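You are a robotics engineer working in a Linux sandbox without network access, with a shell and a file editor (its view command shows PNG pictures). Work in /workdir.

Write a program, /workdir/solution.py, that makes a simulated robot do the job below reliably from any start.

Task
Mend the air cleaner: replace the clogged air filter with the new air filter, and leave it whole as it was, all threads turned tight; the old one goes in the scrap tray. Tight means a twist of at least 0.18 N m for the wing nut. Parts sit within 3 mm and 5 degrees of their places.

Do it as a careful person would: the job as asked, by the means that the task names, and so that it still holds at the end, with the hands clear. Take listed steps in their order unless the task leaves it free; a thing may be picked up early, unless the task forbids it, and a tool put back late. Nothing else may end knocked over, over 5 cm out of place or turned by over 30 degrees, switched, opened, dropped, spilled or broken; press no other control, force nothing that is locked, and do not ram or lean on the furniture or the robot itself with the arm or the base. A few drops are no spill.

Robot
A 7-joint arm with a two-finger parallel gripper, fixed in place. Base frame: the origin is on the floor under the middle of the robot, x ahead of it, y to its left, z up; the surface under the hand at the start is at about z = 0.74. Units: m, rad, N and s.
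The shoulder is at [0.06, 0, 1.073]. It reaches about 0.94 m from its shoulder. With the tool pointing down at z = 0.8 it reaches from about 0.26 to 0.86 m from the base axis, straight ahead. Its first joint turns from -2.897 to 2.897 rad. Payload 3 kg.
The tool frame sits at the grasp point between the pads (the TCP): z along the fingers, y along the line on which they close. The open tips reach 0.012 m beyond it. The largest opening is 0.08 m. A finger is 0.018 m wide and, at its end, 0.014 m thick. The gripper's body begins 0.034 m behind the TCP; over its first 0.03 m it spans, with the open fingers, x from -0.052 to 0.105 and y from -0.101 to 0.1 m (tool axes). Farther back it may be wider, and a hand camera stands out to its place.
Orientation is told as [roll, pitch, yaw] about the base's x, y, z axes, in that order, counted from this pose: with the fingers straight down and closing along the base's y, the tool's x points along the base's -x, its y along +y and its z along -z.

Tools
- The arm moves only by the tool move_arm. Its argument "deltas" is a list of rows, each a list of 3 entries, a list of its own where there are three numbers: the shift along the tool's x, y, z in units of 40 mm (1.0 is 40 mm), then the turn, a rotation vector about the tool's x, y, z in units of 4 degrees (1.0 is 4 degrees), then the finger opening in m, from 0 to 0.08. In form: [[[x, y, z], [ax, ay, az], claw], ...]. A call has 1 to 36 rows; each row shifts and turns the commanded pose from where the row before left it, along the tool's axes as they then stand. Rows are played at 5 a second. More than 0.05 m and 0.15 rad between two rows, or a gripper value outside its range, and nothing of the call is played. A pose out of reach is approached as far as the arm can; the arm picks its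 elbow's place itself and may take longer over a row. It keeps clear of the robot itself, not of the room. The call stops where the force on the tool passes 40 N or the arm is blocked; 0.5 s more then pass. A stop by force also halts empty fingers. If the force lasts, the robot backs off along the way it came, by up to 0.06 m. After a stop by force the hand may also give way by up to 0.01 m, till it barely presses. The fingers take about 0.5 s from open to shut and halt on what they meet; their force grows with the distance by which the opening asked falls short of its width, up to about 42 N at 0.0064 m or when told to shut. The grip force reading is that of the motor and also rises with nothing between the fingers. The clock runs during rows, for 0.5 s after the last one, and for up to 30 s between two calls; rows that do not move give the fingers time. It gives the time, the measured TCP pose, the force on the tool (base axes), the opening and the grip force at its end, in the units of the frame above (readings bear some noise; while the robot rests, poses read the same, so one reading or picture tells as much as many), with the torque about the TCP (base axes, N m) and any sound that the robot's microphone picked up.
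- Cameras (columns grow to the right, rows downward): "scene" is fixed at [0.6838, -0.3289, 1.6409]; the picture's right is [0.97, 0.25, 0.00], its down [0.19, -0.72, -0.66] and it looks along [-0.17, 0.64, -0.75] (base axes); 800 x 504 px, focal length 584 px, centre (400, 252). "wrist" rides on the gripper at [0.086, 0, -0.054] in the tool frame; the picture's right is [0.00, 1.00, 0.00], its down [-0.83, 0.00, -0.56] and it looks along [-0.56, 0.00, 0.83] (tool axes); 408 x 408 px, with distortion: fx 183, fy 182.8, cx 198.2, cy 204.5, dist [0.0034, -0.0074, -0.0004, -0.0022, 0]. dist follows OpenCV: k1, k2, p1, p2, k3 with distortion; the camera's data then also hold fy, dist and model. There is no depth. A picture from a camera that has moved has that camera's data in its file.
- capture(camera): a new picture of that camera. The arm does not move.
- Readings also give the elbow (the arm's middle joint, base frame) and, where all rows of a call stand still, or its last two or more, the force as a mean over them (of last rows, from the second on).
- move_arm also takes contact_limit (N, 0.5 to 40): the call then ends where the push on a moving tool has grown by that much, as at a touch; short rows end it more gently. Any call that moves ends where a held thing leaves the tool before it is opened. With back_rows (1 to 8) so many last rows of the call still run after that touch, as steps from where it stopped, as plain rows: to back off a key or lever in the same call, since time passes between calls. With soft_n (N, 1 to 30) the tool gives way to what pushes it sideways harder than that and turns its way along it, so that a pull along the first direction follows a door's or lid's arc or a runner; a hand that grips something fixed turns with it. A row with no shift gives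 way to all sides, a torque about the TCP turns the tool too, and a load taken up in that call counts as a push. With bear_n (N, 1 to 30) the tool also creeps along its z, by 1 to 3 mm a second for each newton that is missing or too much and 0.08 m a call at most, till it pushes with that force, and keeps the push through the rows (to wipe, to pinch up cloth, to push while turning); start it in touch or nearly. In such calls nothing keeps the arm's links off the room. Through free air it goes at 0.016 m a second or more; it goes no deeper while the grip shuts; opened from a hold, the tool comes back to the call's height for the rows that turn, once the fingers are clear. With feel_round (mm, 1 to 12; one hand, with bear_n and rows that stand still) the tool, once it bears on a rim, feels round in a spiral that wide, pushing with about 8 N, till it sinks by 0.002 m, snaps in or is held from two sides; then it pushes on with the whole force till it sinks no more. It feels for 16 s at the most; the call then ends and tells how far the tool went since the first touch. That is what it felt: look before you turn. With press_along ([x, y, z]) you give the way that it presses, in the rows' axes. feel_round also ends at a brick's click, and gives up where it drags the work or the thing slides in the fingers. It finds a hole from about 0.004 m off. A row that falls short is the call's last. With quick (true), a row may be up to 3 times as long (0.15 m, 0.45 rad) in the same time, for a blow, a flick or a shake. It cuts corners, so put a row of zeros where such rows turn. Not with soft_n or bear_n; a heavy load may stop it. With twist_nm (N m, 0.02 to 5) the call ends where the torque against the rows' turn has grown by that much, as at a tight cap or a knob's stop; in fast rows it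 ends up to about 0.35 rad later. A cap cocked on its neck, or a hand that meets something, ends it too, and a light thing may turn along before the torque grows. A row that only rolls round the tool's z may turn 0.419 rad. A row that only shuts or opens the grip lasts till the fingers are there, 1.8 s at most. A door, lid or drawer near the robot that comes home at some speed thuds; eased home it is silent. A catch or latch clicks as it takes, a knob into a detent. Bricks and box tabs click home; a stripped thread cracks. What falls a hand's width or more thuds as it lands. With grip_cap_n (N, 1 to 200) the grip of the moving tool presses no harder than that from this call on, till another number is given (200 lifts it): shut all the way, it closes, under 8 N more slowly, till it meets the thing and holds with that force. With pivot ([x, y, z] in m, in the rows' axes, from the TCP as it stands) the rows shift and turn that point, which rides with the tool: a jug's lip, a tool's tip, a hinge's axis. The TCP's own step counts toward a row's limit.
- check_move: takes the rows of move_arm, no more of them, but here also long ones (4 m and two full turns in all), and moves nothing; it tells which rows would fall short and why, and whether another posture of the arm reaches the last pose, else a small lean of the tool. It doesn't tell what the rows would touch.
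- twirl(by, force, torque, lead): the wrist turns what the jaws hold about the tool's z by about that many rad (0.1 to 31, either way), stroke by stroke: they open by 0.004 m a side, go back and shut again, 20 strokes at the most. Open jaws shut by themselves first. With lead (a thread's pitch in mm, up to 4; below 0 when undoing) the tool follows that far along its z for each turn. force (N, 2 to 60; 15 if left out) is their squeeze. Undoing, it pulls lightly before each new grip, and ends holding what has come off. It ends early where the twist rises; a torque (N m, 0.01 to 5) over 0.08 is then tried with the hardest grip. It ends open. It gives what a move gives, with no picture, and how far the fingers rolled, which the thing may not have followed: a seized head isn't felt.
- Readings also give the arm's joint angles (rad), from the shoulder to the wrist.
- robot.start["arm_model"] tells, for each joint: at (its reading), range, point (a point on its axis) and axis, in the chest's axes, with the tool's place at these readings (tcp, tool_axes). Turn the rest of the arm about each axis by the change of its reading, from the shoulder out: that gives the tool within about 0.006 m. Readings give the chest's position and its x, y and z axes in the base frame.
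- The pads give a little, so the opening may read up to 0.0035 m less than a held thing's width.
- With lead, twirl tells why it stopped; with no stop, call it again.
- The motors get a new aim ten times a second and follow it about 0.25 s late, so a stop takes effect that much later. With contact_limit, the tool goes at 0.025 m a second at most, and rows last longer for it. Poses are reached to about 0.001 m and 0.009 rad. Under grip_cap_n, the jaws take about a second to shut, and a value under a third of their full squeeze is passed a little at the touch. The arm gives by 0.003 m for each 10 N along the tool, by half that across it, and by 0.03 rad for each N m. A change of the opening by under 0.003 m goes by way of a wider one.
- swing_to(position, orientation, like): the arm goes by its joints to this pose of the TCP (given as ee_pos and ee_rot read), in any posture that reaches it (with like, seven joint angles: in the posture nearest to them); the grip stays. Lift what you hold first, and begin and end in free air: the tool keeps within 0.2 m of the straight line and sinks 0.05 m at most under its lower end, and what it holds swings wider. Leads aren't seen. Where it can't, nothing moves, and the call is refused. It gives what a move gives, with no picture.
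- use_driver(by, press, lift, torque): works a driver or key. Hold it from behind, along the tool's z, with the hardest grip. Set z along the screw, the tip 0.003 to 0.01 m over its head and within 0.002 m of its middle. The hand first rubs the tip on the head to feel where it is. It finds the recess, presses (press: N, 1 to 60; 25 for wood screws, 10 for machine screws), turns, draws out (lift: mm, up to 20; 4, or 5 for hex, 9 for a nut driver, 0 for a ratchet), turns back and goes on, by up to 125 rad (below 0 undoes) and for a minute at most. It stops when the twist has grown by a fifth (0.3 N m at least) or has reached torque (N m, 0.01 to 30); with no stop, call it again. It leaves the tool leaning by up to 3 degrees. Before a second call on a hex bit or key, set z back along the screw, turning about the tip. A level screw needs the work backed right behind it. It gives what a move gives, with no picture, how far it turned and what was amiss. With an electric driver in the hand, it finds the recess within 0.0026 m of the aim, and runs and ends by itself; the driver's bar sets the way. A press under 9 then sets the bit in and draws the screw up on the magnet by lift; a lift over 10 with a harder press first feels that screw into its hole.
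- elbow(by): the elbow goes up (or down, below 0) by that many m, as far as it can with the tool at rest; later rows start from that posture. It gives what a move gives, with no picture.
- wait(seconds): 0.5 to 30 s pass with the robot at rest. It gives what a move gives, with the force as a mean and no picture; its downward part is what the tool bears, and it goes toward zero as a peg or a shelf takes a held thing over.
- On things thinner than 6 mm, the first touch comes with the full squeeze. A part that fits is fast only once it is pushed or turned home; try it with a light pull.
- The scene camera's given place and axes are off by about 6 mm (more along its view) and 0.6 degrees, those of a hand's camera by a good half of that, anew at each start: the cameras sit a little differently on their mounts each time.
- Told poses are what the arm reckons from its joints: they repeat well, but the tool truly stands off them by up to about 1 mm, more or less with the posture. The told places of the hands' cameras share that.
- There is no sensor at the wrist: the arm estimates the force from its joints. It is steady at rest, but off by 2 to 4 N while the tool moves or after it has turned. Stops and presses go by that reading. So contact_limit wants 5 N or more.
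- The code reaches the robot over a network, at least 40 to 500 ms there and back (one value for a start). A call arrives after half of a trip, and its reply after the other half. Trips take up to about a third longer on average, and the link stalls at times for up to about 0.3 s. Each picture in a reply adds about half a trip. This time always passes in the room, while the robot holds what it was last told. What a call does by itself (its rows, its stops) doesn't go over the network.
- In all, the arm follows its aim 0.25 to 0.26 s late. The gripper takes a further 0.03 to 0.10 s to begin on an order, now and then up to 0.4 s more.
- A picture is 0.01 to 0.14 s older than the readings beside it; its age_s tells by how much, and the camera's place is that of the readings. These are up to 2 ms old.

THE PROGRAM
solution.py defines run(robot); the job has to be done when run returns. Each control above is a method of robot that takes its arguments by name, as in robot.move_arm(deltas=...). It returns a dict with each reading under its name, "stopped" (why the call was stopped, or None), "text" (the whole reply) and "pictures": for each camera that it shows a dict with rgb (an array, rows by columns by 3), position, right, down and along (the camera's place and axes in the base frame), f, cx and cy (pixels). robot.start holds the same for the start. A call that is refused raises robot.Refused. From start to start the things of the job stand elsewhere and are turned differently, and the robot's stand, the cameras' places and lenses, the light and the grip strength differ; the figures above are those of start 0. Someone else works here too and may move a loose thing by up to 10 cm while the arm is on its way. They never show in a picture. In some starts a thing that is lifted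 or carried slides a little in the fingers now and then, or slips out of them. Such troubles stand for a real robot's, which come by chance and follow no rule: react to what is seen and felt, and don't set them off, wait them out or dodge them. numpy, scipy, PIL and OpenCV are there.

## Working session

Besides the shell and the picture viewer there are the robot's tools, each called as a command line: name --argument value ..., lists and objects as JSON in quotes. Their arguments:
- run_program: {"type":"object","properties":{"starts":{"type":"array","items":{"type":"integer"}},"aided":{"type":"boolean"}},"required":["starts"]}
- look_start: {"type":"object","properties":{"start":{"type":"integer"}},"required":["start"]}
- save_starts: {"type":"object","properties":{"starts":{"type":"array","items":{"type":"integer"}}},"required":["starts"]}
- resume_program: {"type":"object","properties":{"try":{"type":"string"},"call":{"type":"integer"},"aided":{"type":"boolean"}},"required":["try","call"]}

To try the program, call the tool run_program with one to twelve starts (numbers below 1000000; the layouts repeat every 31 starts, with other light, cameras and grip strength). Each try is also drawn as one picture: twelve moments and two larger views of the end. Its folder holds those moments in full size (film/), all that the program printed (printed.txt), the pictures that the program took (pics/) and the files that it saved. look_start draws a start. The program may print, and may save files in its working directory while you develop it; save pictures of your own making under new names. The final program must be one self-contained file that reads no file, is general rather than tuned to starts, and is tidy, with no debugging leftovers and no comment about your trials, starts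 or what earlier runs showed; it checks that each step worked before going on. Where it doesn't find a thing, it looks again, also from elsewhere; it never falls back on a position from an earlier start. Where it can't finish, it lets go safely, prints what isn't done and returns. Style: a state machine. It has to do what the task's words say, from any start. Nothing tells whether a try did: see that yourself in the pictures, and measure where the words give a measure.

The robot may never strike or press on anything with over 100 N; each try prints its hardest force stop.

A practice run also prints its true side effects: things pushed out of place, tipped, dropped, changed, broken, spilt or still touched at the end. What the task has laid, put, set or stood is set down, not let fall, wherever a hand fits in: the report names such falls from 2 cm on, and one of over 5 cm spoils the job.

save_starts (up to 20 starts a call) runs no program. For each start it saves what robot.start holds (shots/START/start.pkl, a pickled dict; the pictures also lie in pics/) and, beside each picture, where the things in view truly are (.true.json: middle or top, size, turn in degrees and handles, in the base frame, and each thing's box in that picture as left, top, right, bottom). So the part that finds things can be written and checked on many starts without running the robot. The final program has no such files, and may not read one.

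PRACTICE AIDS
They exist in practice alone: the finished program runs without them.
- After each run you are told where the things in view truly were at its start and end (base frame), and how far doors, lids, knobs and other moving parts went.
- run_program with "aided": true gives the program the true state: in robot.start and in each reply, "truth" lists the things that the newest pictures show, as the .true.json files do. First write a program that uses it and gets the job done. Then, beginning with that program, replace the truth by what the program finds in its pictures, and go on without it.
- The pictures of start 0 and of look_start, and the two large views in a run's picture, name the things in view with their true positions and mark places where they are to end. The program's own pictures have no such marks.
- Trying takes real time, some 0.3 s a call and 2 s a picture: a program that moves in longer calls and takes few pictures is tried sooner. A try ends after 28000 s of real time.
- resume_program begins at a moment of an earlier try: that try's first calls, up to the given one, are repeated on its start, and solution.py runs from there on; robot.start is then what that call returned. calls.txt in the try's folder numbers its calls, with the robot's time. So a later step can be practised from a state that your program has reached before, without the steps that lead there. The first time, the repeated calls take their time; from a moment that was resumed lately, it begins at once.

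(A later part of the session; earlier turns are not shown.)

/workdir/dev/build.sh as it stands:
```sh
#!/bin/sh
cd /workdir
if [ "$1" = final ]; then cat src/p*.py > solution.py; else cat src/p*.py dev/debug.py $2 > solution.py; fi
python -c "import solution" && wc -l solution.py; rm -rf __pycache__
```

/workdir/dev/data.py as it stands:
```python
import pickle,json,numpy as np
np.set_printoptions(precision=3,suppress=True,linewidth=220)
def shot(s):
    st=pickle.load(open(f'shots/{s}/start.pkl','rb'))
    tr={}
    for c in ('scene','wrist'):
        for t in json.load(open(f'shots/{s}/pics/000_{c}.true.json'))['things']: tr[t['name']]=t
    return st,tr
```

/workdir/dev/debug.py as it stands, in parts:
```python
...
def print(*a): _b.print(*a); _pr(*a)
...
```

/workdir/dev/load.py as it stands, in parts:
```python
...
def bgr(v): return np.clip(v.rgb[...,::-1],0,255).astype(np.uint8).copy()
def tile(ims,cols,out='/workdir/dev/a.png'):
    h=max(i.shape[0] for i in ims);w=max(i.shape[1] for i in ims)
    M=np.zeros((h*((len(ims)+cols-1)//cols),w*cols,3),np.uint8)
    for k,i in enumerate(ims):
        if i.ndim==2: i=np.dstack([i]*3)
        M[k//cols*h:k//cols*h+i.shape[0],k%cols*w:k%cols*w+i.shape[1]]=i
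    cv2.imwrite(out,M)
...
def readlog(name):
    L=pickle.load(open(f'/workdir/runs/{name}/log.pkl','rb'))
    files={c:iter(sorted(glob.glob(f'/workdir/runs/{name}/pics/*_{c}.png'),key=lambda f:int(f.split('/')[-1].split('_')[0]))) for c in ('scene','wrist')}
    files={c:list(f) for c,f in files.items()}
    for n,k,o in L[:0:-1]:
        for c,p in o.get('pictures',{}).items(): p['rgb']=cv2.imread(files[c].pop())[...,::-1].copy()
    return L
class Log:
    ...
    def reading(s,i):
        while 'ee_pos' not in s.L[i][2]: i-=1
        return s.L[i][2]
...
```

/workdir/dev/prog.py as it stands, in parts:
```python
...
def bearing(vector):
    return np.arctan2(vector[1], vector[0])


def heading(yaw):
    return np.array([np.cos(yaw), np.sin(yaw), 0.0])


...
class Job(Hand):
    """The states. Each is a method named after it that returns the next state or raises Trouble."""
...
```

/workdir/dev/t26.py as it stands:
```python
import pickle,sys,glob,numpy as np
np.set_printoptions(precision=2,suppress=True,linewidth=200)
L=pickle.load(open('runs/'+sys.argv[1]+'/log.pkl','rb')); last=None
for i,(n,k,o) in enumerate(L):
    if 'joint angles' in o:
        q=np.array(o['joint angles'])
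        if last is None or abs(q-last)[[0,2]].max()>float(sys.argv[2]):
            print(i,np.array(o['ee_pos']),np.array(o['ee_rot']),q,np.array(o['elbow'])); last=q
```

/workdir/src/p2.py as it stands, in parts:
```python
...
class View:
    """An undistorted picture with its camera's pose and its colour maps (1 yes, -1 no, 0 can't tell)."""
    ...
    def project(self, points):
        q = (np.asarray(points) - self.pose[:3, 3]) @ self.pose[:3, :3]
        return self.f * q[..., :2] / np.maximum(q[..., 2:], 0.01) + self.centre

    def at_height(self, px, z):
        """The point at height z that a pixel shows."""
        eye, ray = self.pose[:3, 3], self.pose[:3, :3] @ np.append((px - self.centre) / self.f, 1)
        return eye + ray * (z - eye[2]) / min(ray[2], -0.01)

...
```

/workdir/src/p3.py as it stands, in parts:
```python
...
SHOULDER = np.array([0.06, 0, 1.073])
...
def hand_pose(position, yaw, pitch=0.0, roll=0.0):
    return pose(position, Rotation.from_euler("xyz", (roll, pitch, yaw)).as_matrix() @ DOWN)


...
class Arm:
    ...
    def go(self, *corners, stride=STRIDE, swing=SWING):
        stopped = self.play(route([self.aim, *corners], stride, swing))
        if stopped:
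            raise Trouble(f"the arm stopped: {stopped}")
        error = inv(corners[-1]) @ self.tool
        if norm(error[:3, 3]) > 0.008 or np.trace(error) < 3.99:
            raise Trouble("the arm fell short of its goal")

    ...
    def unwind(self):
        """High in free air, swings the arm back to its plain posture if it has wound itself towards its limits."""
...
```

run_program --starts '[45,55,56,57,58,59,60,61,62,63,64,65]' --aided true

```text
start 45: the program ran to its end; ended at 70 s after 98 calls; force stops 0; side effects: none; picture: runs/041_start45/film.png
truly, at the start (base frame, m): new air filter middle [0.046, 0.572, 0.766], turned -39.0 degrees; air cleaner cover middle [0.187, 0.578, 0.853], turned 0.0 degrees; wing nut middle [0.187, 0.578, 0.902], turned 0.0 degrees; scrap top [0.447, 0.603, 0.744], turned 0.0 degrees
truly, at the end (base frame, m): new air filter middle [0.046, 0.572, 0.766], turned -39.0 degrees; air cleaner cover middle [0.187, 0.578, 0.853], turned 0.0 degrees; wing nut middle [0.187, 0.578, 0.902], turned 0.0 degrees; scrap top [0.447, 0.603, 0.744], turned 0.0 degrees
While trying to find the air cleaner: the arm fell short of its goal.
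While trying to find the air cleaner: the arm fell short of its goal.
While trying to find the air cleaner: the arm fell short of its goal.
While trying to find the air cleaner: the arm fell short of its goal.
While trying to find the air cleaner: the arm fell short of its goal.
While trying to find the air cleaner: the arm fell short of its goal.
While trying to find the air cleaner: the arm fell short of its goal.
While trying to find the air cleaner: the arm fell short of its goal.
While trying to find the air cleaner: the arm fell short of its goal.
While trying to find the air cleaner: the arm fell short of its goal.
While trying to find the air cleaner: the arm fell short of its goal.
While trying to find the air cleaner: the arm fell short of its goal.
While trying to find the air cleaner: the arm fell short of its goal.
While trying to find the air cleaner: the arm fell short of its goal.
Not done: find the air cleaner; find the new filter and the scrap tray; take off the wing nut; take off the cover; put the clogged filter in the scrap tray; fit the new filter; fit the cover; start the wing nut on its thread; tighten the wing nut; check the finished work.

start 55: the program ran to its end; ended at 583 s after 305 calls; force stops 0; side effects: none; picture: runs/041_start55/film.png
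truly, at the start (base frame, m): new air filter middle [0.292, 0.483, 0.766], turned -102.0 degrees; air cleaner cover middle [0.237, 0.628, 0.853], turned 0.0 degrees; wing nut middle [0.237, 0.628, 0.902], turned 0.0 degrees; scrap top [0.497, 0.653, 0.744], turned 0.0 degrees
truly, at the end (base frame, m): air cleaner cover middle [0.237, 0.628, 0.853], turned -3.0 degrees; wing nut middle [0.237, 0.628, 0.902], turned 128.0 degrees; clogged air filter middle [0.495, 0.655, 0.77], turned -5.0 degrees; scrap top [0.497, 0.653, 0.744], turned 0.0 degrees; scrap tray middle [0.497, 0.653, 0.756], turned 0.0 degrees
While trying to take off the cover: the arm stopped: stopped in row 1: the held thing left the tool; the commanded pose is now the measured one.
While trying to fit the new filter: the arm stopped: stopped in row 1: the held thing left the tool; the commanded pose is now the measured one.
While trying to fit the cover: the cover is no longer where it was.
The wing nut holds a twist of 0.55 N m.
The air cleaner is mended.

start 56: the program ran to its end; ended at 566 s after 291 calls; force stops 0; side effects: none; picture: runs/041_start56/film.png
truly, at the start (base frame, m): new air filter middle [0.416, 0.493, 0.766], turned -140.0 degrees; air cleaner cover middle [0.612, 0.206, 0.853], turned -45.0 degrees; wing nut middle [0.612, 0.206, 0.902], turned -45.0 degrees; scrap top [0.813, 0.04, 0.744], turned -45.0 degrees
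truly, at the end (base frame, m): air cleaner cover middle [0.612, 0.205, 0.853], turned -45.0 degrees; wing nut middle [0.612, 0.206, 0.902], turned 80.0 degrees; clogged air filter middle [0.816, 0.041, 0.77], turned -38.0 degrees; scrap top [0.813, 0.04, 0.744], turned -45.0 degrees; scrap tray middle [0.813, 0.04, 0.756], turned -45.0 degrees
The wing nut holds a twist of 0.51 N m.
The air cleaner is mended.

start 57: the program ran to its end; ended at 424 s after 285 calls; force stops 0; side effects: none; picture: runs/041_start57/film.png
truly, at the start (base frame, m): new air filter middle [0.397, 0.442, 0.766], turned 27.0 degrees; air cleaner cover middle [0.505, 0.312, 0.853], turned -45.0 degrees; wing nut middle [0.505, 0.312, 0.902], turned -45.0 degrees; scrap top [0.707, 0.146, 0.744], turned -45.0 degrees
truly, at the end (base frame, m): air cleaner cover middle [0.506, 0.312, 0.853], turned -44.0 degrees; wing nut middle [0.505, 0.312, 0.902], turned 53.0 degrees; clogged air filter middle [0.709, 0.147, 0.77], turned -45.0 degrees; scrap top [0.707, 0.146, 0.744], turned -45.0 degrees; scrap tray middle [0.707, 0.146, 0.756], turned -45.0 degrees
The wing nut holds a twist of 0.76 N m.
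The air cleaner is mended.

start 58: the program ran to its end; ended at 476 s after 316 calls; force stops 0; side effects: none; picture: runs/041_start58/film.png
truly, at the start (base frame, m): new air filter middle [-0.011, 0.559, 0.766], turned -42.0 degrees; air cleaner cover middle [0.237, 0.578, 0.853], turned 0.0 degrees; wing nut middle [0.237, 0.578, 0.902], turned 0.0 degrees; scrap top [0.497, 0.603, 0.744], turned 0.0 degrees
truly, at the end (base frame, m): air cleaner cover middle [0.237, 0.579, 0.853], turned 0.0 degrees; wing nut middle [0.237, 0.578, 0.902], turned 110.0 degrees; clogged air filter middle [0.499, 0.606, 0.77], turned 0.0 degrees; scrap top [0.497, 0.603, 0.744], turned 0.0 degrees; scrap tray middle [0.497, 0.603, 0.756], turned 0.0 degrees
While trying to tighten the wing nut: the wing nut has only taken 0.24 N m.
The wing nut holds a twist of 0.57 N m.
The air cleaner is mended.

start 59: the program ran to its end; ended at 668 s after 396 calls; force stops 0; side effects: none; picture: runs/041_start59/film.png
truly, at the start (base frame, m): new air filter middle [0.35, 0.47, 0.766], turned -150.0 degrees; air cleaner cover middle [0.541, 0.347, 0.853], turned -45.0 degrees; wing nut middle [0.541, 0.347, 0.902], turned -45.0 degrees; scrap top [0.742, 0.181, 0.744], turned -45.0 degrees
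truly, at the end (base frame, m): new air filter middle [0.35, 0.47, 0.766], turned -150.0 degrees; wing nut middle [0.413, 0.276, 0.75], turned 46.0 degrees; clogged air filter middle [0.541, 0.347, 0.841], turned -45.0 degrees; scrap top [0.743, 0.182, 0.744], turned -45.0 degrees; scrap tray middle [0.743, 0.182, 0.756], turned -45.0 degrees
While trying to take off the cover: the arm stopped: stopped in row 7: the held thing left the tool; the commanded pose is now the measured one.
While trying to take off the cover: the cover can't be found.
While trying to take off the cover: the cover can't be found.
While trying to take off the cover: the cover can't be found.
While trying to take off the cover: the cover can't be found.
While trying to take off the cover: the cover can't be found.
While trying to take off the cover: the cover can't be found.
While trying to take off the cover: the cover can't be found.
While trying to take off the cover: the cover can't be found.
While trying to take off the cover: the cover can't be found.
While trying to take off the cover: the cover can't be found.
While trying to take off the cover: the cover can't be found.
While trying to take off the cover: the cover can't be found.
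While trying to take off the cover: the cover can't be found.
Not done: take off the cover; put the clogged filter in the scrap tray; fit the new filter; fit the cover; start the wing nut on its thread; tighten the wing nut; check the finished work.

start 60: the program ran to its end; ended at 460 s after 305 calls; force stops 0; side effects: none; picture: runs/041_start60/film.png
truly, at the start (base frame, m): new air filter middle [0.48, 0.531, 0.766], turned 31.0 degrees; air cleaner cover middle [0.612, 0.347, 0.853], turned -45.0 degrees; wing nut middle [0.612, 0.347, 0.902], turned -45.0 degrees; scrap top [0.813, 0.181, 0.744], turned -45.0 degrees
truly, at the end (base frame, m): air cleaner cover middle [0.612, 0.348, 0.853], turned -45.0 degrees; wing nut middle [0.612, 0.347, 0.902], turned 79.0 degrees; clogged air filter middle [0.814, 0.184, 0.77], turned -45.0 degrees; scrap top [0.813, 0.181, 0.744], turned -45.0 degrees; scrap tray middle [0.813, 0.181, 0.756], turned -45.0 degrees
While trying to fit the new filter: the arm stopped: stopped in row 10: the held thing left the tool; the commanded pose is now the measured one.
The wing nut holds a twist of 0.45 N m.
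The air cleaner is mended.

start 61: the program ran to its end; ended at 67 s after 98 calls; force stops 0; side effects: none; picture: runs/041_start61/film.png
truly, at the start (base frame, m): new air filter middle [0.183, 0.497, 0.766], turned 115.0 degrees; air cleaner cover middle [0.187, 0.628, 0.853], turned 0.0 degrees; wing nut middle [0.187, 0.628, 0.902], turned 0.0 degrees; scrap top [0.447, 0.653, 0.744], turned 0.0 degrees
truly, at the end (base frame, m): new air filter middle [0.183, 0.497, 0.766], turned 115.0 degrees; air cleaner cover middle [0.187, 0.628, 0.853], turned 0.0 degrees; wing nut middle [0.187, 0.628, 0.902], turned 0.0 degrees; scrap top [0.447, 0.653, 0.744], turned 0.0 degrees
While trying to find the air cleaner: the arm fell short of its goal.
While trying to find the air cleaner: the arm fell short of its goal.
While trying to find the air cleaner: the arm fell short of its goal.
While trying to find the air cleaner: the arm fell short of its goal.
While trying to find the air cleaner: the arm fell short of its goal.
While trying to find the air cleaner: the arm fell short of its goal.
While trying to find the air cleaner: the arm fell short of its goal.
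While trying to find the air cleaner: the arm fell short of its goal.
While trying to find the air cleaner: the arm fell short of its goal.
While trying to find the air cleaner: the arm fell short of its goal.
While trying to find the air cleaner: the arm fell short of its goal.
While trying to find the air cleaner: the arm fell short of its goal.
While trying to find the air cleaner: the arm fell short of its goal.
While trying to find the air cleaner: the arm fell short of its goal.
Not done: find the air cleaner; find the new filter and the scrap tray; take off the wing nut; take off the cover; put the clogged filter in the scrap tray; fit the new filter; fit the cover; start the wing nut on its thread; tighten the wing nut; check the finished work.

start 62: the program ran to its end; ended at 563 s after 322 calls; force stops 0; side effects: none; picture: runs/041_start62/film.png
truly, at the start (base frame, m): new air filter middle [0.418, 0.479, 0.766], turned -134.0 degrees; air cleaner cover middle [0.541, 0.277, 0.853], turned -45.0 degrees; wing nut middle [0.541, 0.277, 0.902], turned -45.0 degrees; scrap top [0.742, 0.111, 0.744], turned -45.0 degrees
truly, at the end (base frame, m): air cleaner cover middle [0.54, 0.277, 0.853], turned -45.0 degrees; wing nut middle [0.541, 0.277, 0.902], turned 72.0 degrees; clogged air filter middle [0.743, 0.111, 0.77], turned -45.0 degrees; scrap top [0.742, 0.111, 0.744], turned -45.0 degrees; scrap tray middle [0.742, 0.111, 0.756], turned -45.0 degrees
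While trying to fit the cover: the cover is no longer where it was.
While trying to tighten the wing nut: the wing nut has only taken 0.41 N m.
The wing nut holds a twist of 0.61 N m.
The air cleaner is mended.

start 63: the program ran to its end; ended at 431 s after 283 calls; force stops 0; side effects: none; picture: runs/041_start63/film.png
truly, at the start (base frame, m): new air filter middle [0.077, 0.49, 0.766], turned 172.0 degrees; air cleaner cover middle [0.237, 0.578, 0.853], turned 0.0 degrees; wing nut middle [0.237, 0.578, 0.902], turned 0.0 degrees; scrap top [0.497, 0.603, 0.744], turned 0.0 degrees
truly, at the end (base frame, m): air cleaner cover middle [0.236, 0.578, 0.853], turned 0.0 degrees; wing nut middle [0.237, 0.578, 0.902], turned 121.0 degrees; clogged air filter middle [0.496, 0.605, 0.77], turned 0.0 degrees; scrap top [0.497, 0.603, 0.744], turned 0.0 degrees; scrap tray middle [0.497, 0.603, 0.756], turned 0.0 degrees
The wing nut holds a twist of 0.64 N m.
The air cleaner is mended.

start 64: the program ran to its end; ended at 455 s after 282 calls; force stops 0; side effects: none; picture: runs/041_start64/film.png
truly, at the start (base frame, m): new air filter middle [0.474, 0.477, 0.766], turned 9.0 degrees; air cleaner cover middle [0.541, 0.276, 0.853], turned -45.0 degrees; wing nut middle [0.541, 0.276, 0.902], turned -45.0 degrees; scrap top [0.584, 0.198, 0.744], turned -145.0 degrees; scrap tray middle [0.584, 0.198, 0.756], turned -145.0 degrees
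truly, at the end (base frame, m): air cleaner cover middle [0.541, 0.277, 0.853], turned -45.0 degrees; wing nut middle [0.541, 0.276, 0.902], turned 72.0 degrees; clogged air filter middle [0.598, 0.188, 0.77], turned -15.0 degrees; scrap top [0.584, 0.198, 0.744], turned -144.0 degrees; scrap tray middle [0.584, 0.198, 0.756], turned -144.0 degrees
The wing nut holds a twist of 0.65 N m.
The air cleaner is mended.

start 65: the program ran to its end; ended at 530 s after 332 calls; force stops 0; side effects: none; picture: runs/041_start65/film.png
truly, at the start (base frame, m): new air filter middle [0.249, 0.578, 0.766], turned -164.0 degrees; air cleaner cover middle [0.137, 0.578, 0.853], turned 0.0 degrees; wing nut middle [0.137, 0.578, 0.902], turned 0.0 degrees; scrap top [0.397, 0.603, 0.744], turned 0.0 degrees
truly, at the end (base frame, m): air cleaner cover middle [0.138, 0.579, 0.853], turned 0.0 degrees; wing nut middle [0.137, 0.578, 0.902], turned 89.0 degrees; clogged air filter middle [0.397, 0.606, 0.77], turned 0.0 degrees; scrap top [0.397, 0.603, 0.744], turned 0.0 degrees; scrap tray middle [0.397, 0.603, 0.756], turned 0.0 degrees
While trying to fit the new filter: the new filter is no longer where it was.
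The wing nut holds a twist of 0.57 N m.
The air cleaner is mended.
```

```bash
cd /workdir; for r in 45 61; do head -5 runs/041_start$r/trace.txt | cut -c1-300;  python dev/t26.py 041_start$r 0.05 | head -4; done; python dev/ev.py 041_start59 | cut -c1-400; grep -B6 "left the tool" runs/041_start59/trace.txt | cut -c1-200 | head -8; grep -h REFUSED runs/041*/trace.txt | sort | uniq -c
```

```text
   #1 t1 r1  [-0.1475, 0.362, 1.1774] [0.0, 0.0, 0.0] F [-0.3, 0.5, -0.3] Mz 0.01 w 0.08 q7 1.679
   REFUSED swing_to it found no way there; nothing moved
   #3 pic scene new:[0.046, 0.572, 0.766]y-39.0t0 air:[0.187, 0.578, 0.853]y0.0t0 wing:[0.187, 0.578, 0.902]y0.0t0
 find_closed_cleaner() -> (<[0.2091 0.5681 0.815 ] yaw 0.3 tilt 0.0>, 0.8072)  [0.0s]
   #4 t5 r14  [-0.0676, 0.4079, 1.1597] [-0.004, 0.0, 0.29] F [-0.9, -1.4, -3.0] Mz -0.17 w 0.08 q7 0.628 out of reach, approached as far as the arm can: row 4 (row 4: the arm would meet the robot's body; short by 0.012 m and 0.035 rad)
0 [-0.15  0.36  1.18] [0. 0. 0.] [ 1.1  -0.68  0.76  2.23  0.45  1.45  1.68] [-0.06 -0.11  1.36]
4 [-0.07  0.41  1.16] [-0.    0.    0.29] [ 0.07 -1.5   0.89  2.14  1.09  2.08  0.63] [-0.25  0.04  1.15]
11 [0.02 0.46 1.14] [0.   0.   0.62] [-0.21 -1.54  0.94  2.09  1.19  2.09  0.1 ] [-0.23  0.13  1.13]
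   #1 t1 r1  [-0.1652, 0.3758, 1.1982] [0.0, 0.0, 0.0] F [0.4, -0.1, -0.2] Mz 0.0 w 0.0801 q7 1.738
   REFUSED swing_to it found no way there; nothing moved
   #3 pic scene new:[0.183, 0.497, 0.766]y115.0t0 air:[0.187, 0.628, 0.853]y0.0t0 wing:[0.187, 0.628, 0.902]y0.0t0
 find_closed_cleaner() -> (<[0.1884 0.629  0.815 ] yaw -1.9 tilt 0.0>, 0.9538)  [0.0s]
   #4 t5 r15  [-0.0092, 0.4869, 1.1547] [0.002, -0.002, 0.606] F [-2.9, -0.5, -1.8] Mz -0.03 w 0.0801 q7 0.244 out of reach, approached as far as the arm can: row 7 (row 7: the arm would meet the robot's body; short by 0.01 m and 0.035 rad)
0 [-0.17  0.38  1.2 ] [0. 0. 0.] [ 1.09 -0.6   0.79  2.13  0.41  1.48  1.74] [-0.05 -0.09  1.37]
4 [-0.01  0.49  1.15] [ 0.   -0.    0.61] [-0.18 -1.42  0.99  1.98  1.18  2.02  0.24] [-0.23  0.12  1.16]
== 041_start59
   #101 nut HELD [2. 0. 6.] t0; #107 nut [0.413 0.276 0.75 ] t0; 
  #117 !! [0.5488, 0.2131, 0.9254] w0.0 heard: thud stopped in row 7: the held thing left the too
   #122 cover [ 0.848 -0.371  0.777] t88;
   #113 t188 r5  [0.5416, 0.3476, 0.92] [0.002, 0.002, 0.801] F [-0.2, 0.2, 0.7] Mz -0.01 w 0.0616 q7 -0.157
   #114 t191 r8 {'contact_limit': 5.5} [0.5414, 0.3477, 0.8891] [0.002, 0.002, 0.801] F [0.6, 0.7, 0.4] Mz -0.03 w 0.0616 q7 -0.152
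   #115 t192 r1 {'grip_cap_n': 30} [0.5415, 0.3477, 0.8892] [0.002, 0.002, 0.801] F [0.7, 0.4, 0.3] Mz -0.03 w 0.0455 q7 -0.154
   #116 t195 r7  [0.5406, 0.3473, 0.9892] [0.002, 0.0, 0.801] F [0.2, 0.4, -3.4] Mz -0.13 w 0.0455 q7 -0.162
 lift(cover, 0.1006) -> None <[0.0002 0.     0.0738] yaw 180.0 tilt 179.9> [0.0s]
 choose(<generator object Hand.placings at 0x7f5b707e8f40>) -> (<[0.5281 0.1919 0.8138] yaw -134.2 tilt 179.9>, Grip(width=0.0455, height=0.074, squeeze=30, spins=(np.float64(0.0), n)  [0.3s]
   #117 t198 r7  [0.5488, 0.2131, 0.9254] [0.002, -0.005, 0.796] F [1.5, 0.4, 0.7] Mz 0.07 w 0.0 q7 -0.389 heard: thud stopped in row 7: the held thing left the tool; the commanded pose is now the mea
While trying to take off the cover: the arm stopped: stopped in row 7: the held thing left the tool; the commanded pose is now the measured one.
     56    REFUSED swing_to it found no way there; nothing moved
```

View /workdir/runs/041_start59/film.png

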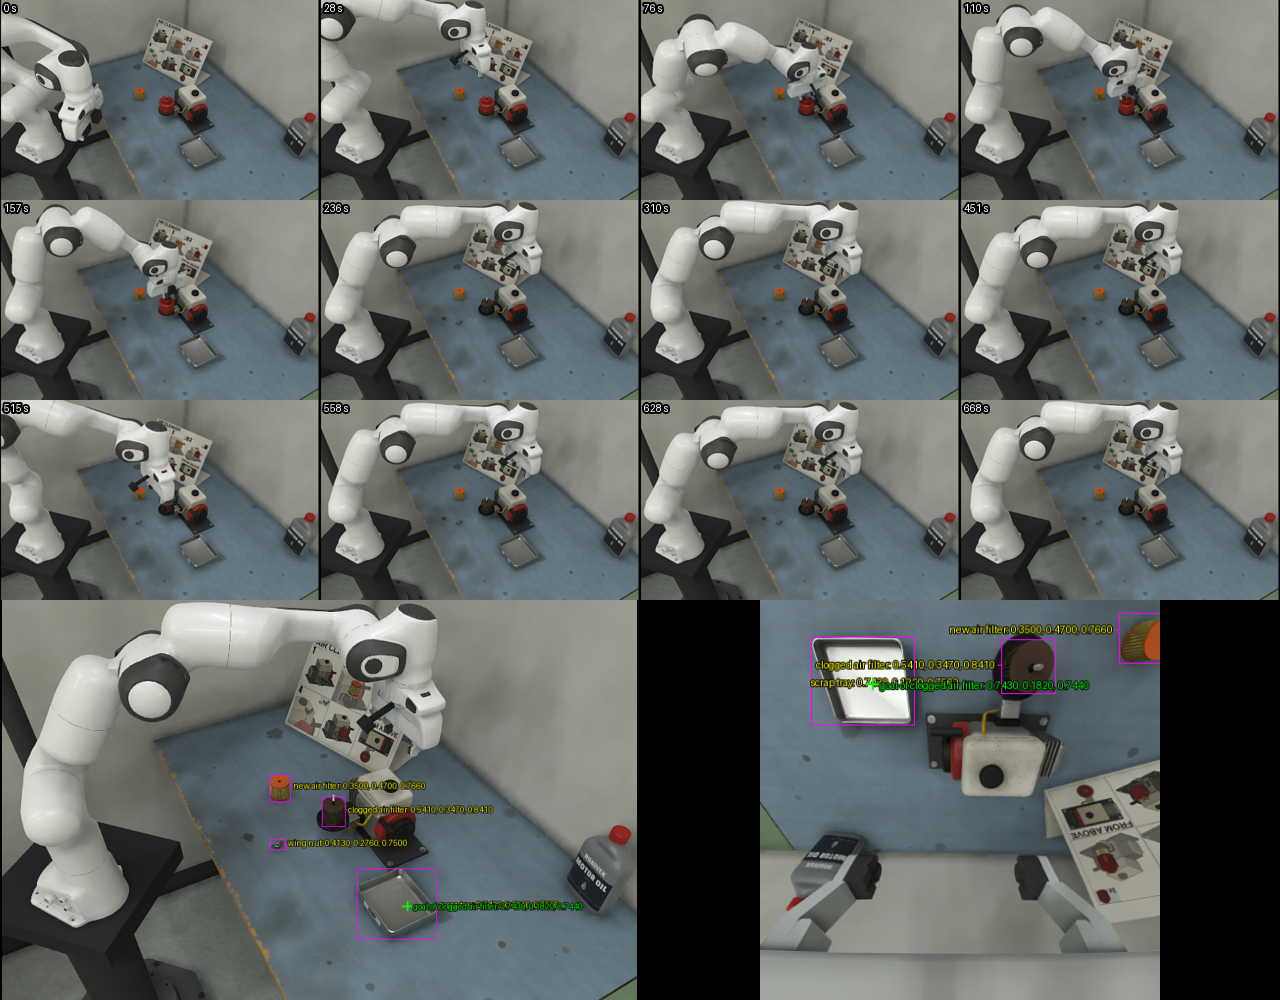

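```bash
cd /workdir; cat > dev/t37.py <<'E'
import pickle,glob,numpy as np
np.set_printoptions(precision=3,suppress=True)
W={'new air filter':.0555,'air cleaner cover':.0455,'wing nut':.0125,'clogged air filter':.0555}
for d in sorted(glob.glob('/workdir/runs/0*')):
    try: L=pickle.load(open(d+'/log.pkl','rb'))
    except Exception: continue
    if not isinstance(L,list) or L[0][2]['t']>0: continue
    prev=None
    for i,(n,k,o) in enumerate(L):
        if 'ee_pos' not in o: continue
        if prev and n=='move_arm' and prev['grip_force']>5 and prev['gripper_width']>.008 and o['gripper_width']<.003:
            p=np.array(o['ee_pos']); res=None
            names=[m for m in W if abs(W[m]-prev['gripper_width'])<.004]
            if len(names)==2: names=[names[0] if any(t['name']==names[1] and t['centre'][2]<.78 and abs(t['centre'][2]-.77)<.002 for _,_,q in L[:i] for t in q.get('truth',[])) else names[1]]
            for n2,k2,o2 in L[i:i+30]:
                for t in o2.get('truth',[]) if n2=='capture' else []:
                    if t['name'] in names and res is None: res=t
            print(d[-11:],i,names,'z %.3f'%p[2],res and ('moved %.3f z %.3f tilt %d'%(np.linalg.norm(np.array(res['centre'])[:2]-p[:2]),res['centre'][2],res['tilt'])))
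        prev=o
E
python dev/t37.py; python - <<'E'
import pickle,numpy as np
o=pickle.load(open('/workdir/runs/041_start45/log.pkl','rb'))[0][2]; print(o['arm_model'])
E
```

```text
{'at': [1.09799, -0.67946, 0.76236, 2.23175, 0.45152, 1.45159, 1.67953], 'range': [[-2.86234, 2.86234], [-1.72788, 1.72788], [-2.86234, 2.86234], [0.10472, 3.03687], [-2.86234, 2.86234], [-0.57596, 3.12414], [-3.64774, 2.07694]], 'point': [[0.06, 0.0, 0.0], [0.06, 0.0, 0.0], [-0.0304, -0.1768, 0.2458], [-0.06, -0.1095, 0.2833], [-0.138, 0.2744, 0.3114], [-0.138, 0.2744, 0.3114], [-0.1475, 0.3619, 0.2044]], 'axis': [[0.0, 0.0, 1.0], [-0.8903, 0.4555, 0.0], [-0.2862, -0.5594, 0.778], [-0.8886, -0.1489, -0.4339], [-0.1073, 0.9871, -0.1188], [-0.9941, -0.1082, -0.0007], [0.0007, 0.0002, -1.0]], 'slides': [False, False, False, False, False, False, False], 'tcp': [-0.1474, 0.362, 0.1044], 'tool_axes': [[-1.0, 0.0003, -0.0007], [0.0003, 1.0, 0.0002], [0.0007, 0.0002, -1.0]]}Traceback (most recent call last):
  File "/workdir/dev/t37.py", line 7, in <module>
    if not isinstance(L,list) or L[0][2]['t']>0: continue
                                 ~~~~~~~^^^^^
KeyError: 't'
```

View /workdir/runs/041_start45/film.png

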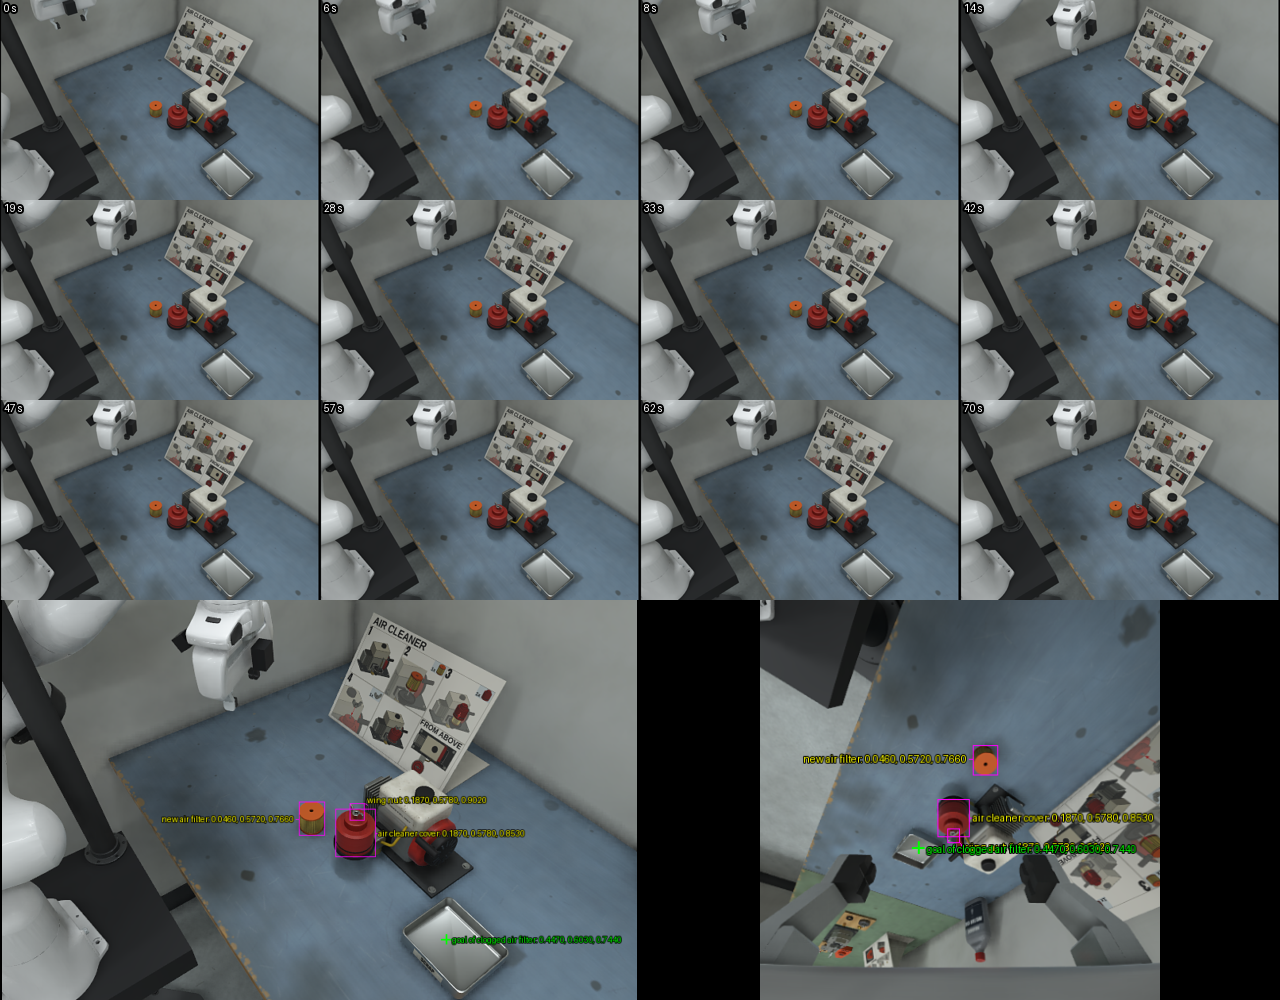

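```bash
cd /workdir; sed -i "s/L\[0\]\[2\]\['t'\]>0/L[0][2].get('t',1)>0/" dev/t37.py; python dev/t37.py; cd dev; cat > t38.py <<'E'
from load import *
ims=[]
for f in ['runs/041_start45','runs/041_start61','runs/040_start53','runs/040_start54','shots/8','shots/20','shots/18','shots/13','shots/0']:
    p=sorted(glob.glob(f'/workdir/{f}/pics/*scene.png'))[0]
    ims.append(cv2.putText(cv2.resize(cv2.imread(p),None,fx=.55,fy=.55),f,(5,15),0,.5,(0,255,255)))
tile(ims,3)
E
python t38.py
```

```text
010_start20 165 ['air cleaner cover'] z 0.816 moved 0.372 z 0.778 tilt 0
010_start20 200 ['air cleaner cover'] z 0.990 moved 0.030 z 0.778 tilt 0
/010_start4 109 ['wing nut'] z 0.917 moved 0.056 z 0.750 tilt 0
/010_start7 111 ['wing nut'] z 0.785 moved 0.007 z 0.750 tilt 0
/012_start4 169 ['air cleaner cover'] z 0.997 moved 0.031 z 0.785 tilt 78
024_start14 218 ['wing nut'] z 0.937 moved 0.009 z 0.908 tilt 0
024_start17 193 ['wing nut'] z 0.927 moved 0.001 z 0.908 tilt 0
025_start28 127 ['air cleaner cover'] z 0.839 moved 0.017 z 0.778 tilt 0
025_start29 186 ['wing nut'] z 0.936 moved 0.048 z 0.750 tilt 0
025_start30 217 ['wing nut'] z 0.936 moved 0.039 z 0.750 tilt 0
040_start43 102 ['wing nut'] z 0.781 moved 0.002 z 0.750 tilt 0
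040_start43 172 ['air cleaner cover'] z 0.996 moved 0.027 z 0.778 tilt 0
040_start43 184 ['air cleaner cover'] z 0.833 moved 0.000 z 0.778 tilt 0
040_start49 118 ['air cleaner cover'] z 0.990 moved 0.001 z 0.857 tilt 5
040_start49 136 ['air cleaner cover'] z 0.839 moved 0.014 z 0.778 tilt 0
040_start51 176 ['air cleaner cover'] z 0.993 moved 0.107 z 0.778 tilt 0
041_start59 117 ['air cleaner cover'] z 0.925 moved 0.656 z 0.777 tilt 88
```

View /workdir/dev/a.png

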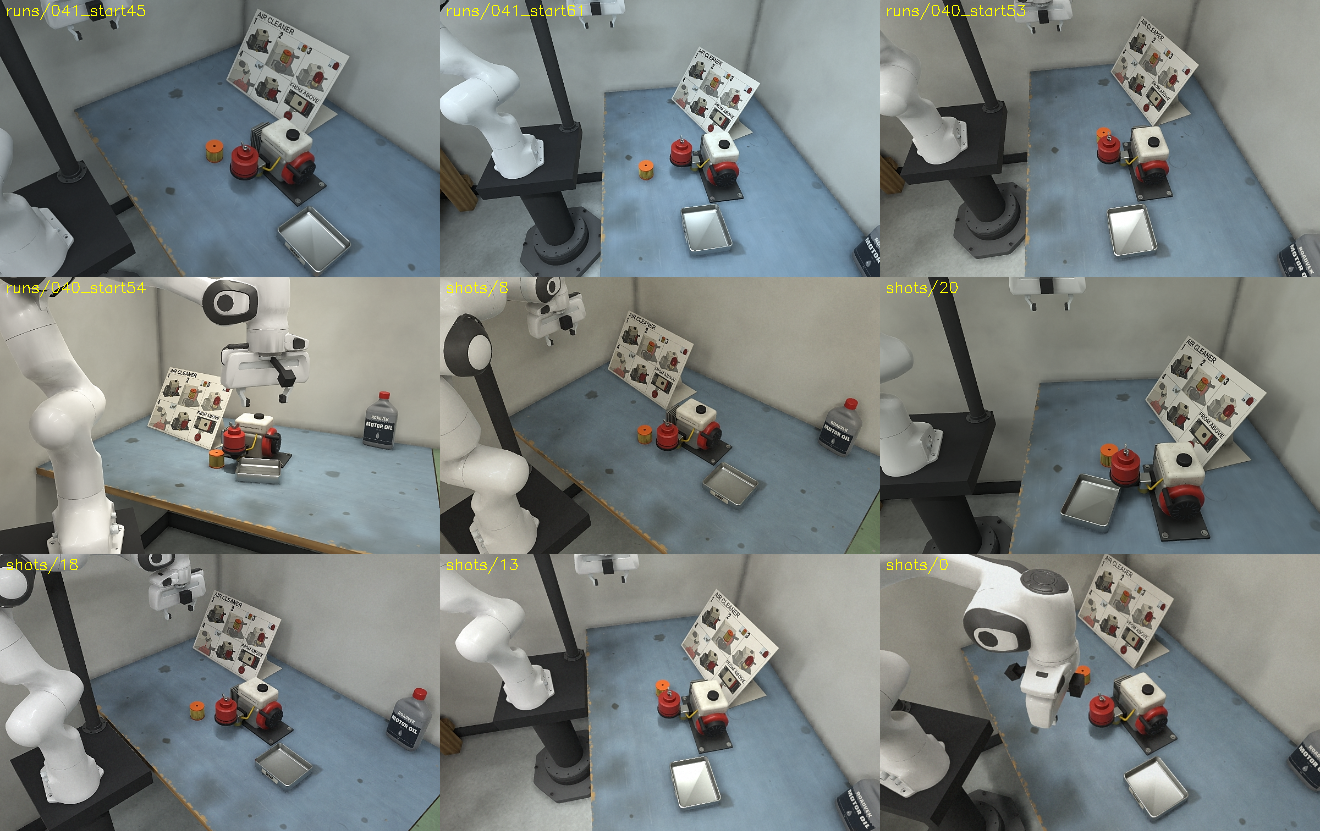

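```bash
cd /workdir/dev; cat > t39.py <<'E'
from load import *
np.set_printoptions(precision=3,suppress=True)
def start(f):
    if 'shots' in f: o=pickle.load(open(f'/workdir/{f}/start.pkl','rb'))
    else:
        o=pickle.load(open(f'/workdir/{f}/log.pkl','rb'))[0][2]; o['pictures']['scene']['rgb']=cv2.imread(sorted(glob.glob(f'/workdir/{f}/pics/*scene.png'))[0])[...,::-1]
    return o
for f,px in (('runs/041_start45',(72,172)),('runs/041_start61',(127,127)),('runs/040_start53',(110,106)),('shots/20',(100,140))):
    v=View(start(f)['pictures']['scene']); print(v.at_height(np.array(px)/.55,.745))
ims=[]
for f in ['shots/%d'%i for i in range(31)]+['runs/041_start%d'%i for i in range(55,66)]:
    v=View(start(f)['pictures']['scene']); p=v.project(np.array([-.12,.17,1.25]))
    if p[0]>0 and p[1]>0:
        im=bgr(v)
        for z in np.arange(.75,1.6,.1): cv2.putText(im,'-%.2f'%z,tuple(v.project(np.array([-.12,.17,z])).astype(int)),0,.4,(0,255,255))
        ims.append(im[:,:330]); print(f,p)
if ims: tile(ims[:4],4)
E
python t39.py
```

```text
[-0.146  0.163  0.745]
[-0.172  0.156  0.745]
[-0.153  0.16   0.745]
[-0.14   0.178  0.745]
shots/1 [155.578  11.818]
shots/6 [ 78.276 152.065]
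shots/8 [ 79.294 133.594]
shots/9 [166.726   7.61 ]
shots/18 [112.513  86.104]
shots/19 [119.628  77.582]
shots/27 [196.732  81.254]
runs/041_start56 [220.358 177.266]
runs/041_start58 [43.479 33.994]
runs/041_start59 [15.772 71.414]
runs/041_start61 [173.607  32.817]
runs/041_start63 [141.914  35.467]
runs/041_start65 [36.492 29.22 ]
```

View /workdir/dev/a.png

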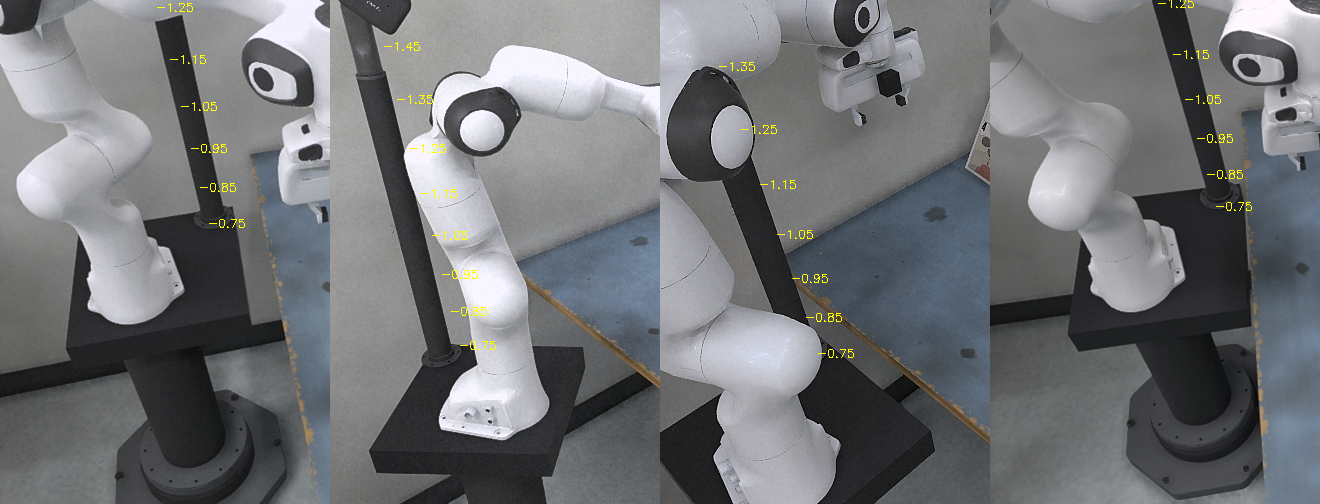

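```bash
cd /workdir/dev; cat > x_cur.py <<'E'
def _run(robot):
    j=Job(robot); a=j.arm
    def p(t): print(t,a.reading['ee_pos'],a.reading['ee_rot'][2],a.reading['joint angles'],a.reading['elbow'],a.reading['stopped'] or '')
    p('start')
    for k in range(2):
        try: a.reading=robot.elbow(by=0.2); p('elbow')
        except robot.Refused as e: print(e)
    b=bearing(a.aim[:3,3]-SHOULDER)
    try: a.go(hand_pose((*(SHOULDER+0.56*heading(b))[:2],a.aim[2,3]),a.yaw))
    except Trouble as e: print(e)
    p('out'); a.unwind(); p('unwind')
E
./build.sh dev dev/x_cur.py
```

```text
1488 solution.py
```

run_program --starts '[45,61]' --aided true

```text
start 45: the program ran to its end; ended at 5 s after 4 calls; force stops 0; side effects: none; picture: runs/042_start45/film.png
truly, at the start (base frame, m): new air filter middle [0.046, 0.572, 0.766], turned -39.0 degrees; air cleaner cover middle [0.187, 0.578, 0.853], turned 0.0 degrees; wing nut middle [0.187, 0.578, 0.902], turned 0.0 degrees; scrap top [0.447, 0.603, 0.744], turned 0.0 degrees
truly, at the end (base frame, m): new air filter middle [0.046, 0.572, 0.766], turned -39.0 degrees; air cleaner cover middle [0.187, 0.578, 0.853], turned 0.0 degrees; wing nut middle [0.187, 0.578, 0.902], turned 0.0 degrees; scrap top [0.447, 0.603, 0.744], turned 0.0 degrees
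start [-0.1475, 0.3621, 1.1774] 0.0 [1.098, -0.679, 0.763, 2.232, 0.452, 1.452, 1.679] [-0.0599, -0.109, 1.356] 
elbow [-0.1475, 0.3621, 1.1774] 0.0 [1.098, -0.679, 0.763, 2.232, 0.452, 1.452, 1.679] [-0.0599, -0.109, 1.356] 
elbow [-0.1475, 0.362, 1.1774] 0.0 [1.098, -0.679, 0.763, 2.232, 0.452, 1.452, 1.679] [-0.0599, -0.109, 1.356] 
out [-0.2182, 0.4864, 1.1769] 0.0 [0.215, -0.969, 1.258, 1.728, 0.915, 1.737, 1.477] [-0.197, 0.0241, 1.273] 
unwind [-0.2182, 0.4864, 1.1769] 0.0 [0.215, -0.969, 1.258, 1.728, 0.915, 1.737, 1.477] [-0.197, 0.0241, 1.273]

start 61: the program ran to its end; ended at 5 s after 4 calls; force stops 0; side effects: none; picture: runs/042_start61/film.png
truly, at the start (base frame, m): new air filter middle [0.183, 0.497, 0.766], turned 115.0 degrees; air cleaner cover middle [0.187, 0.628, 0.853], turned 0.0 degrees; wing nut middle [0.187, 0.628, 0.902], turned 0.0 degrees; scrap top [0.447, 0.653, 0.744], turned 0.0 degrees
truly, at the end (base frame, m): new air filter middle [0.183, 0.497, 0.766], turned 115.0 degrees; air cleaner cover middle [0.187, 0.628, 0.853], turned 0.0 degrees; wing nut middle [0.187, 0.628, 0.902], turned 0.0 degrees; scrap top [0.447, 0.653, 0.744], turned 0.0 degrees
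start [-0.1652, 0.3758, 1.1982] 0.0 [1.089, -0.604, 0.787, 2.126, 0.415, 1.477, 1.738] [-0.053, -0.0892, 1.366] 
elbow [-0.1652, 0.3758, 1.1982] 0.0 [1.089, -0.604, 0.787, 2.126, 0.415, 1.477, 1.738] [-0.053, -0.0892, 1.366] 
elbow [-0.1652, 0.3758, 1.1982] 0.0 [1.089, -0.604, 0.787, 2.126, 0.415, 1.477, 1.738] [-0.053, -0.0892, 1.366] 
out [-0.2285, 0.4808, 1.1976] 0.002 [0.22, -0.944, 1.246, 1.676, 0.895, 1.77, 1.51] [-0.192, 0.0238, 1.28] 
unwind [-0.2285, 0.4808, 1.1976] 0.002 [0.22, -0.944, 1.246, 1.676, 0.895, 1.77, 1.51] [-0.192, 0.0238, 1.28]
```

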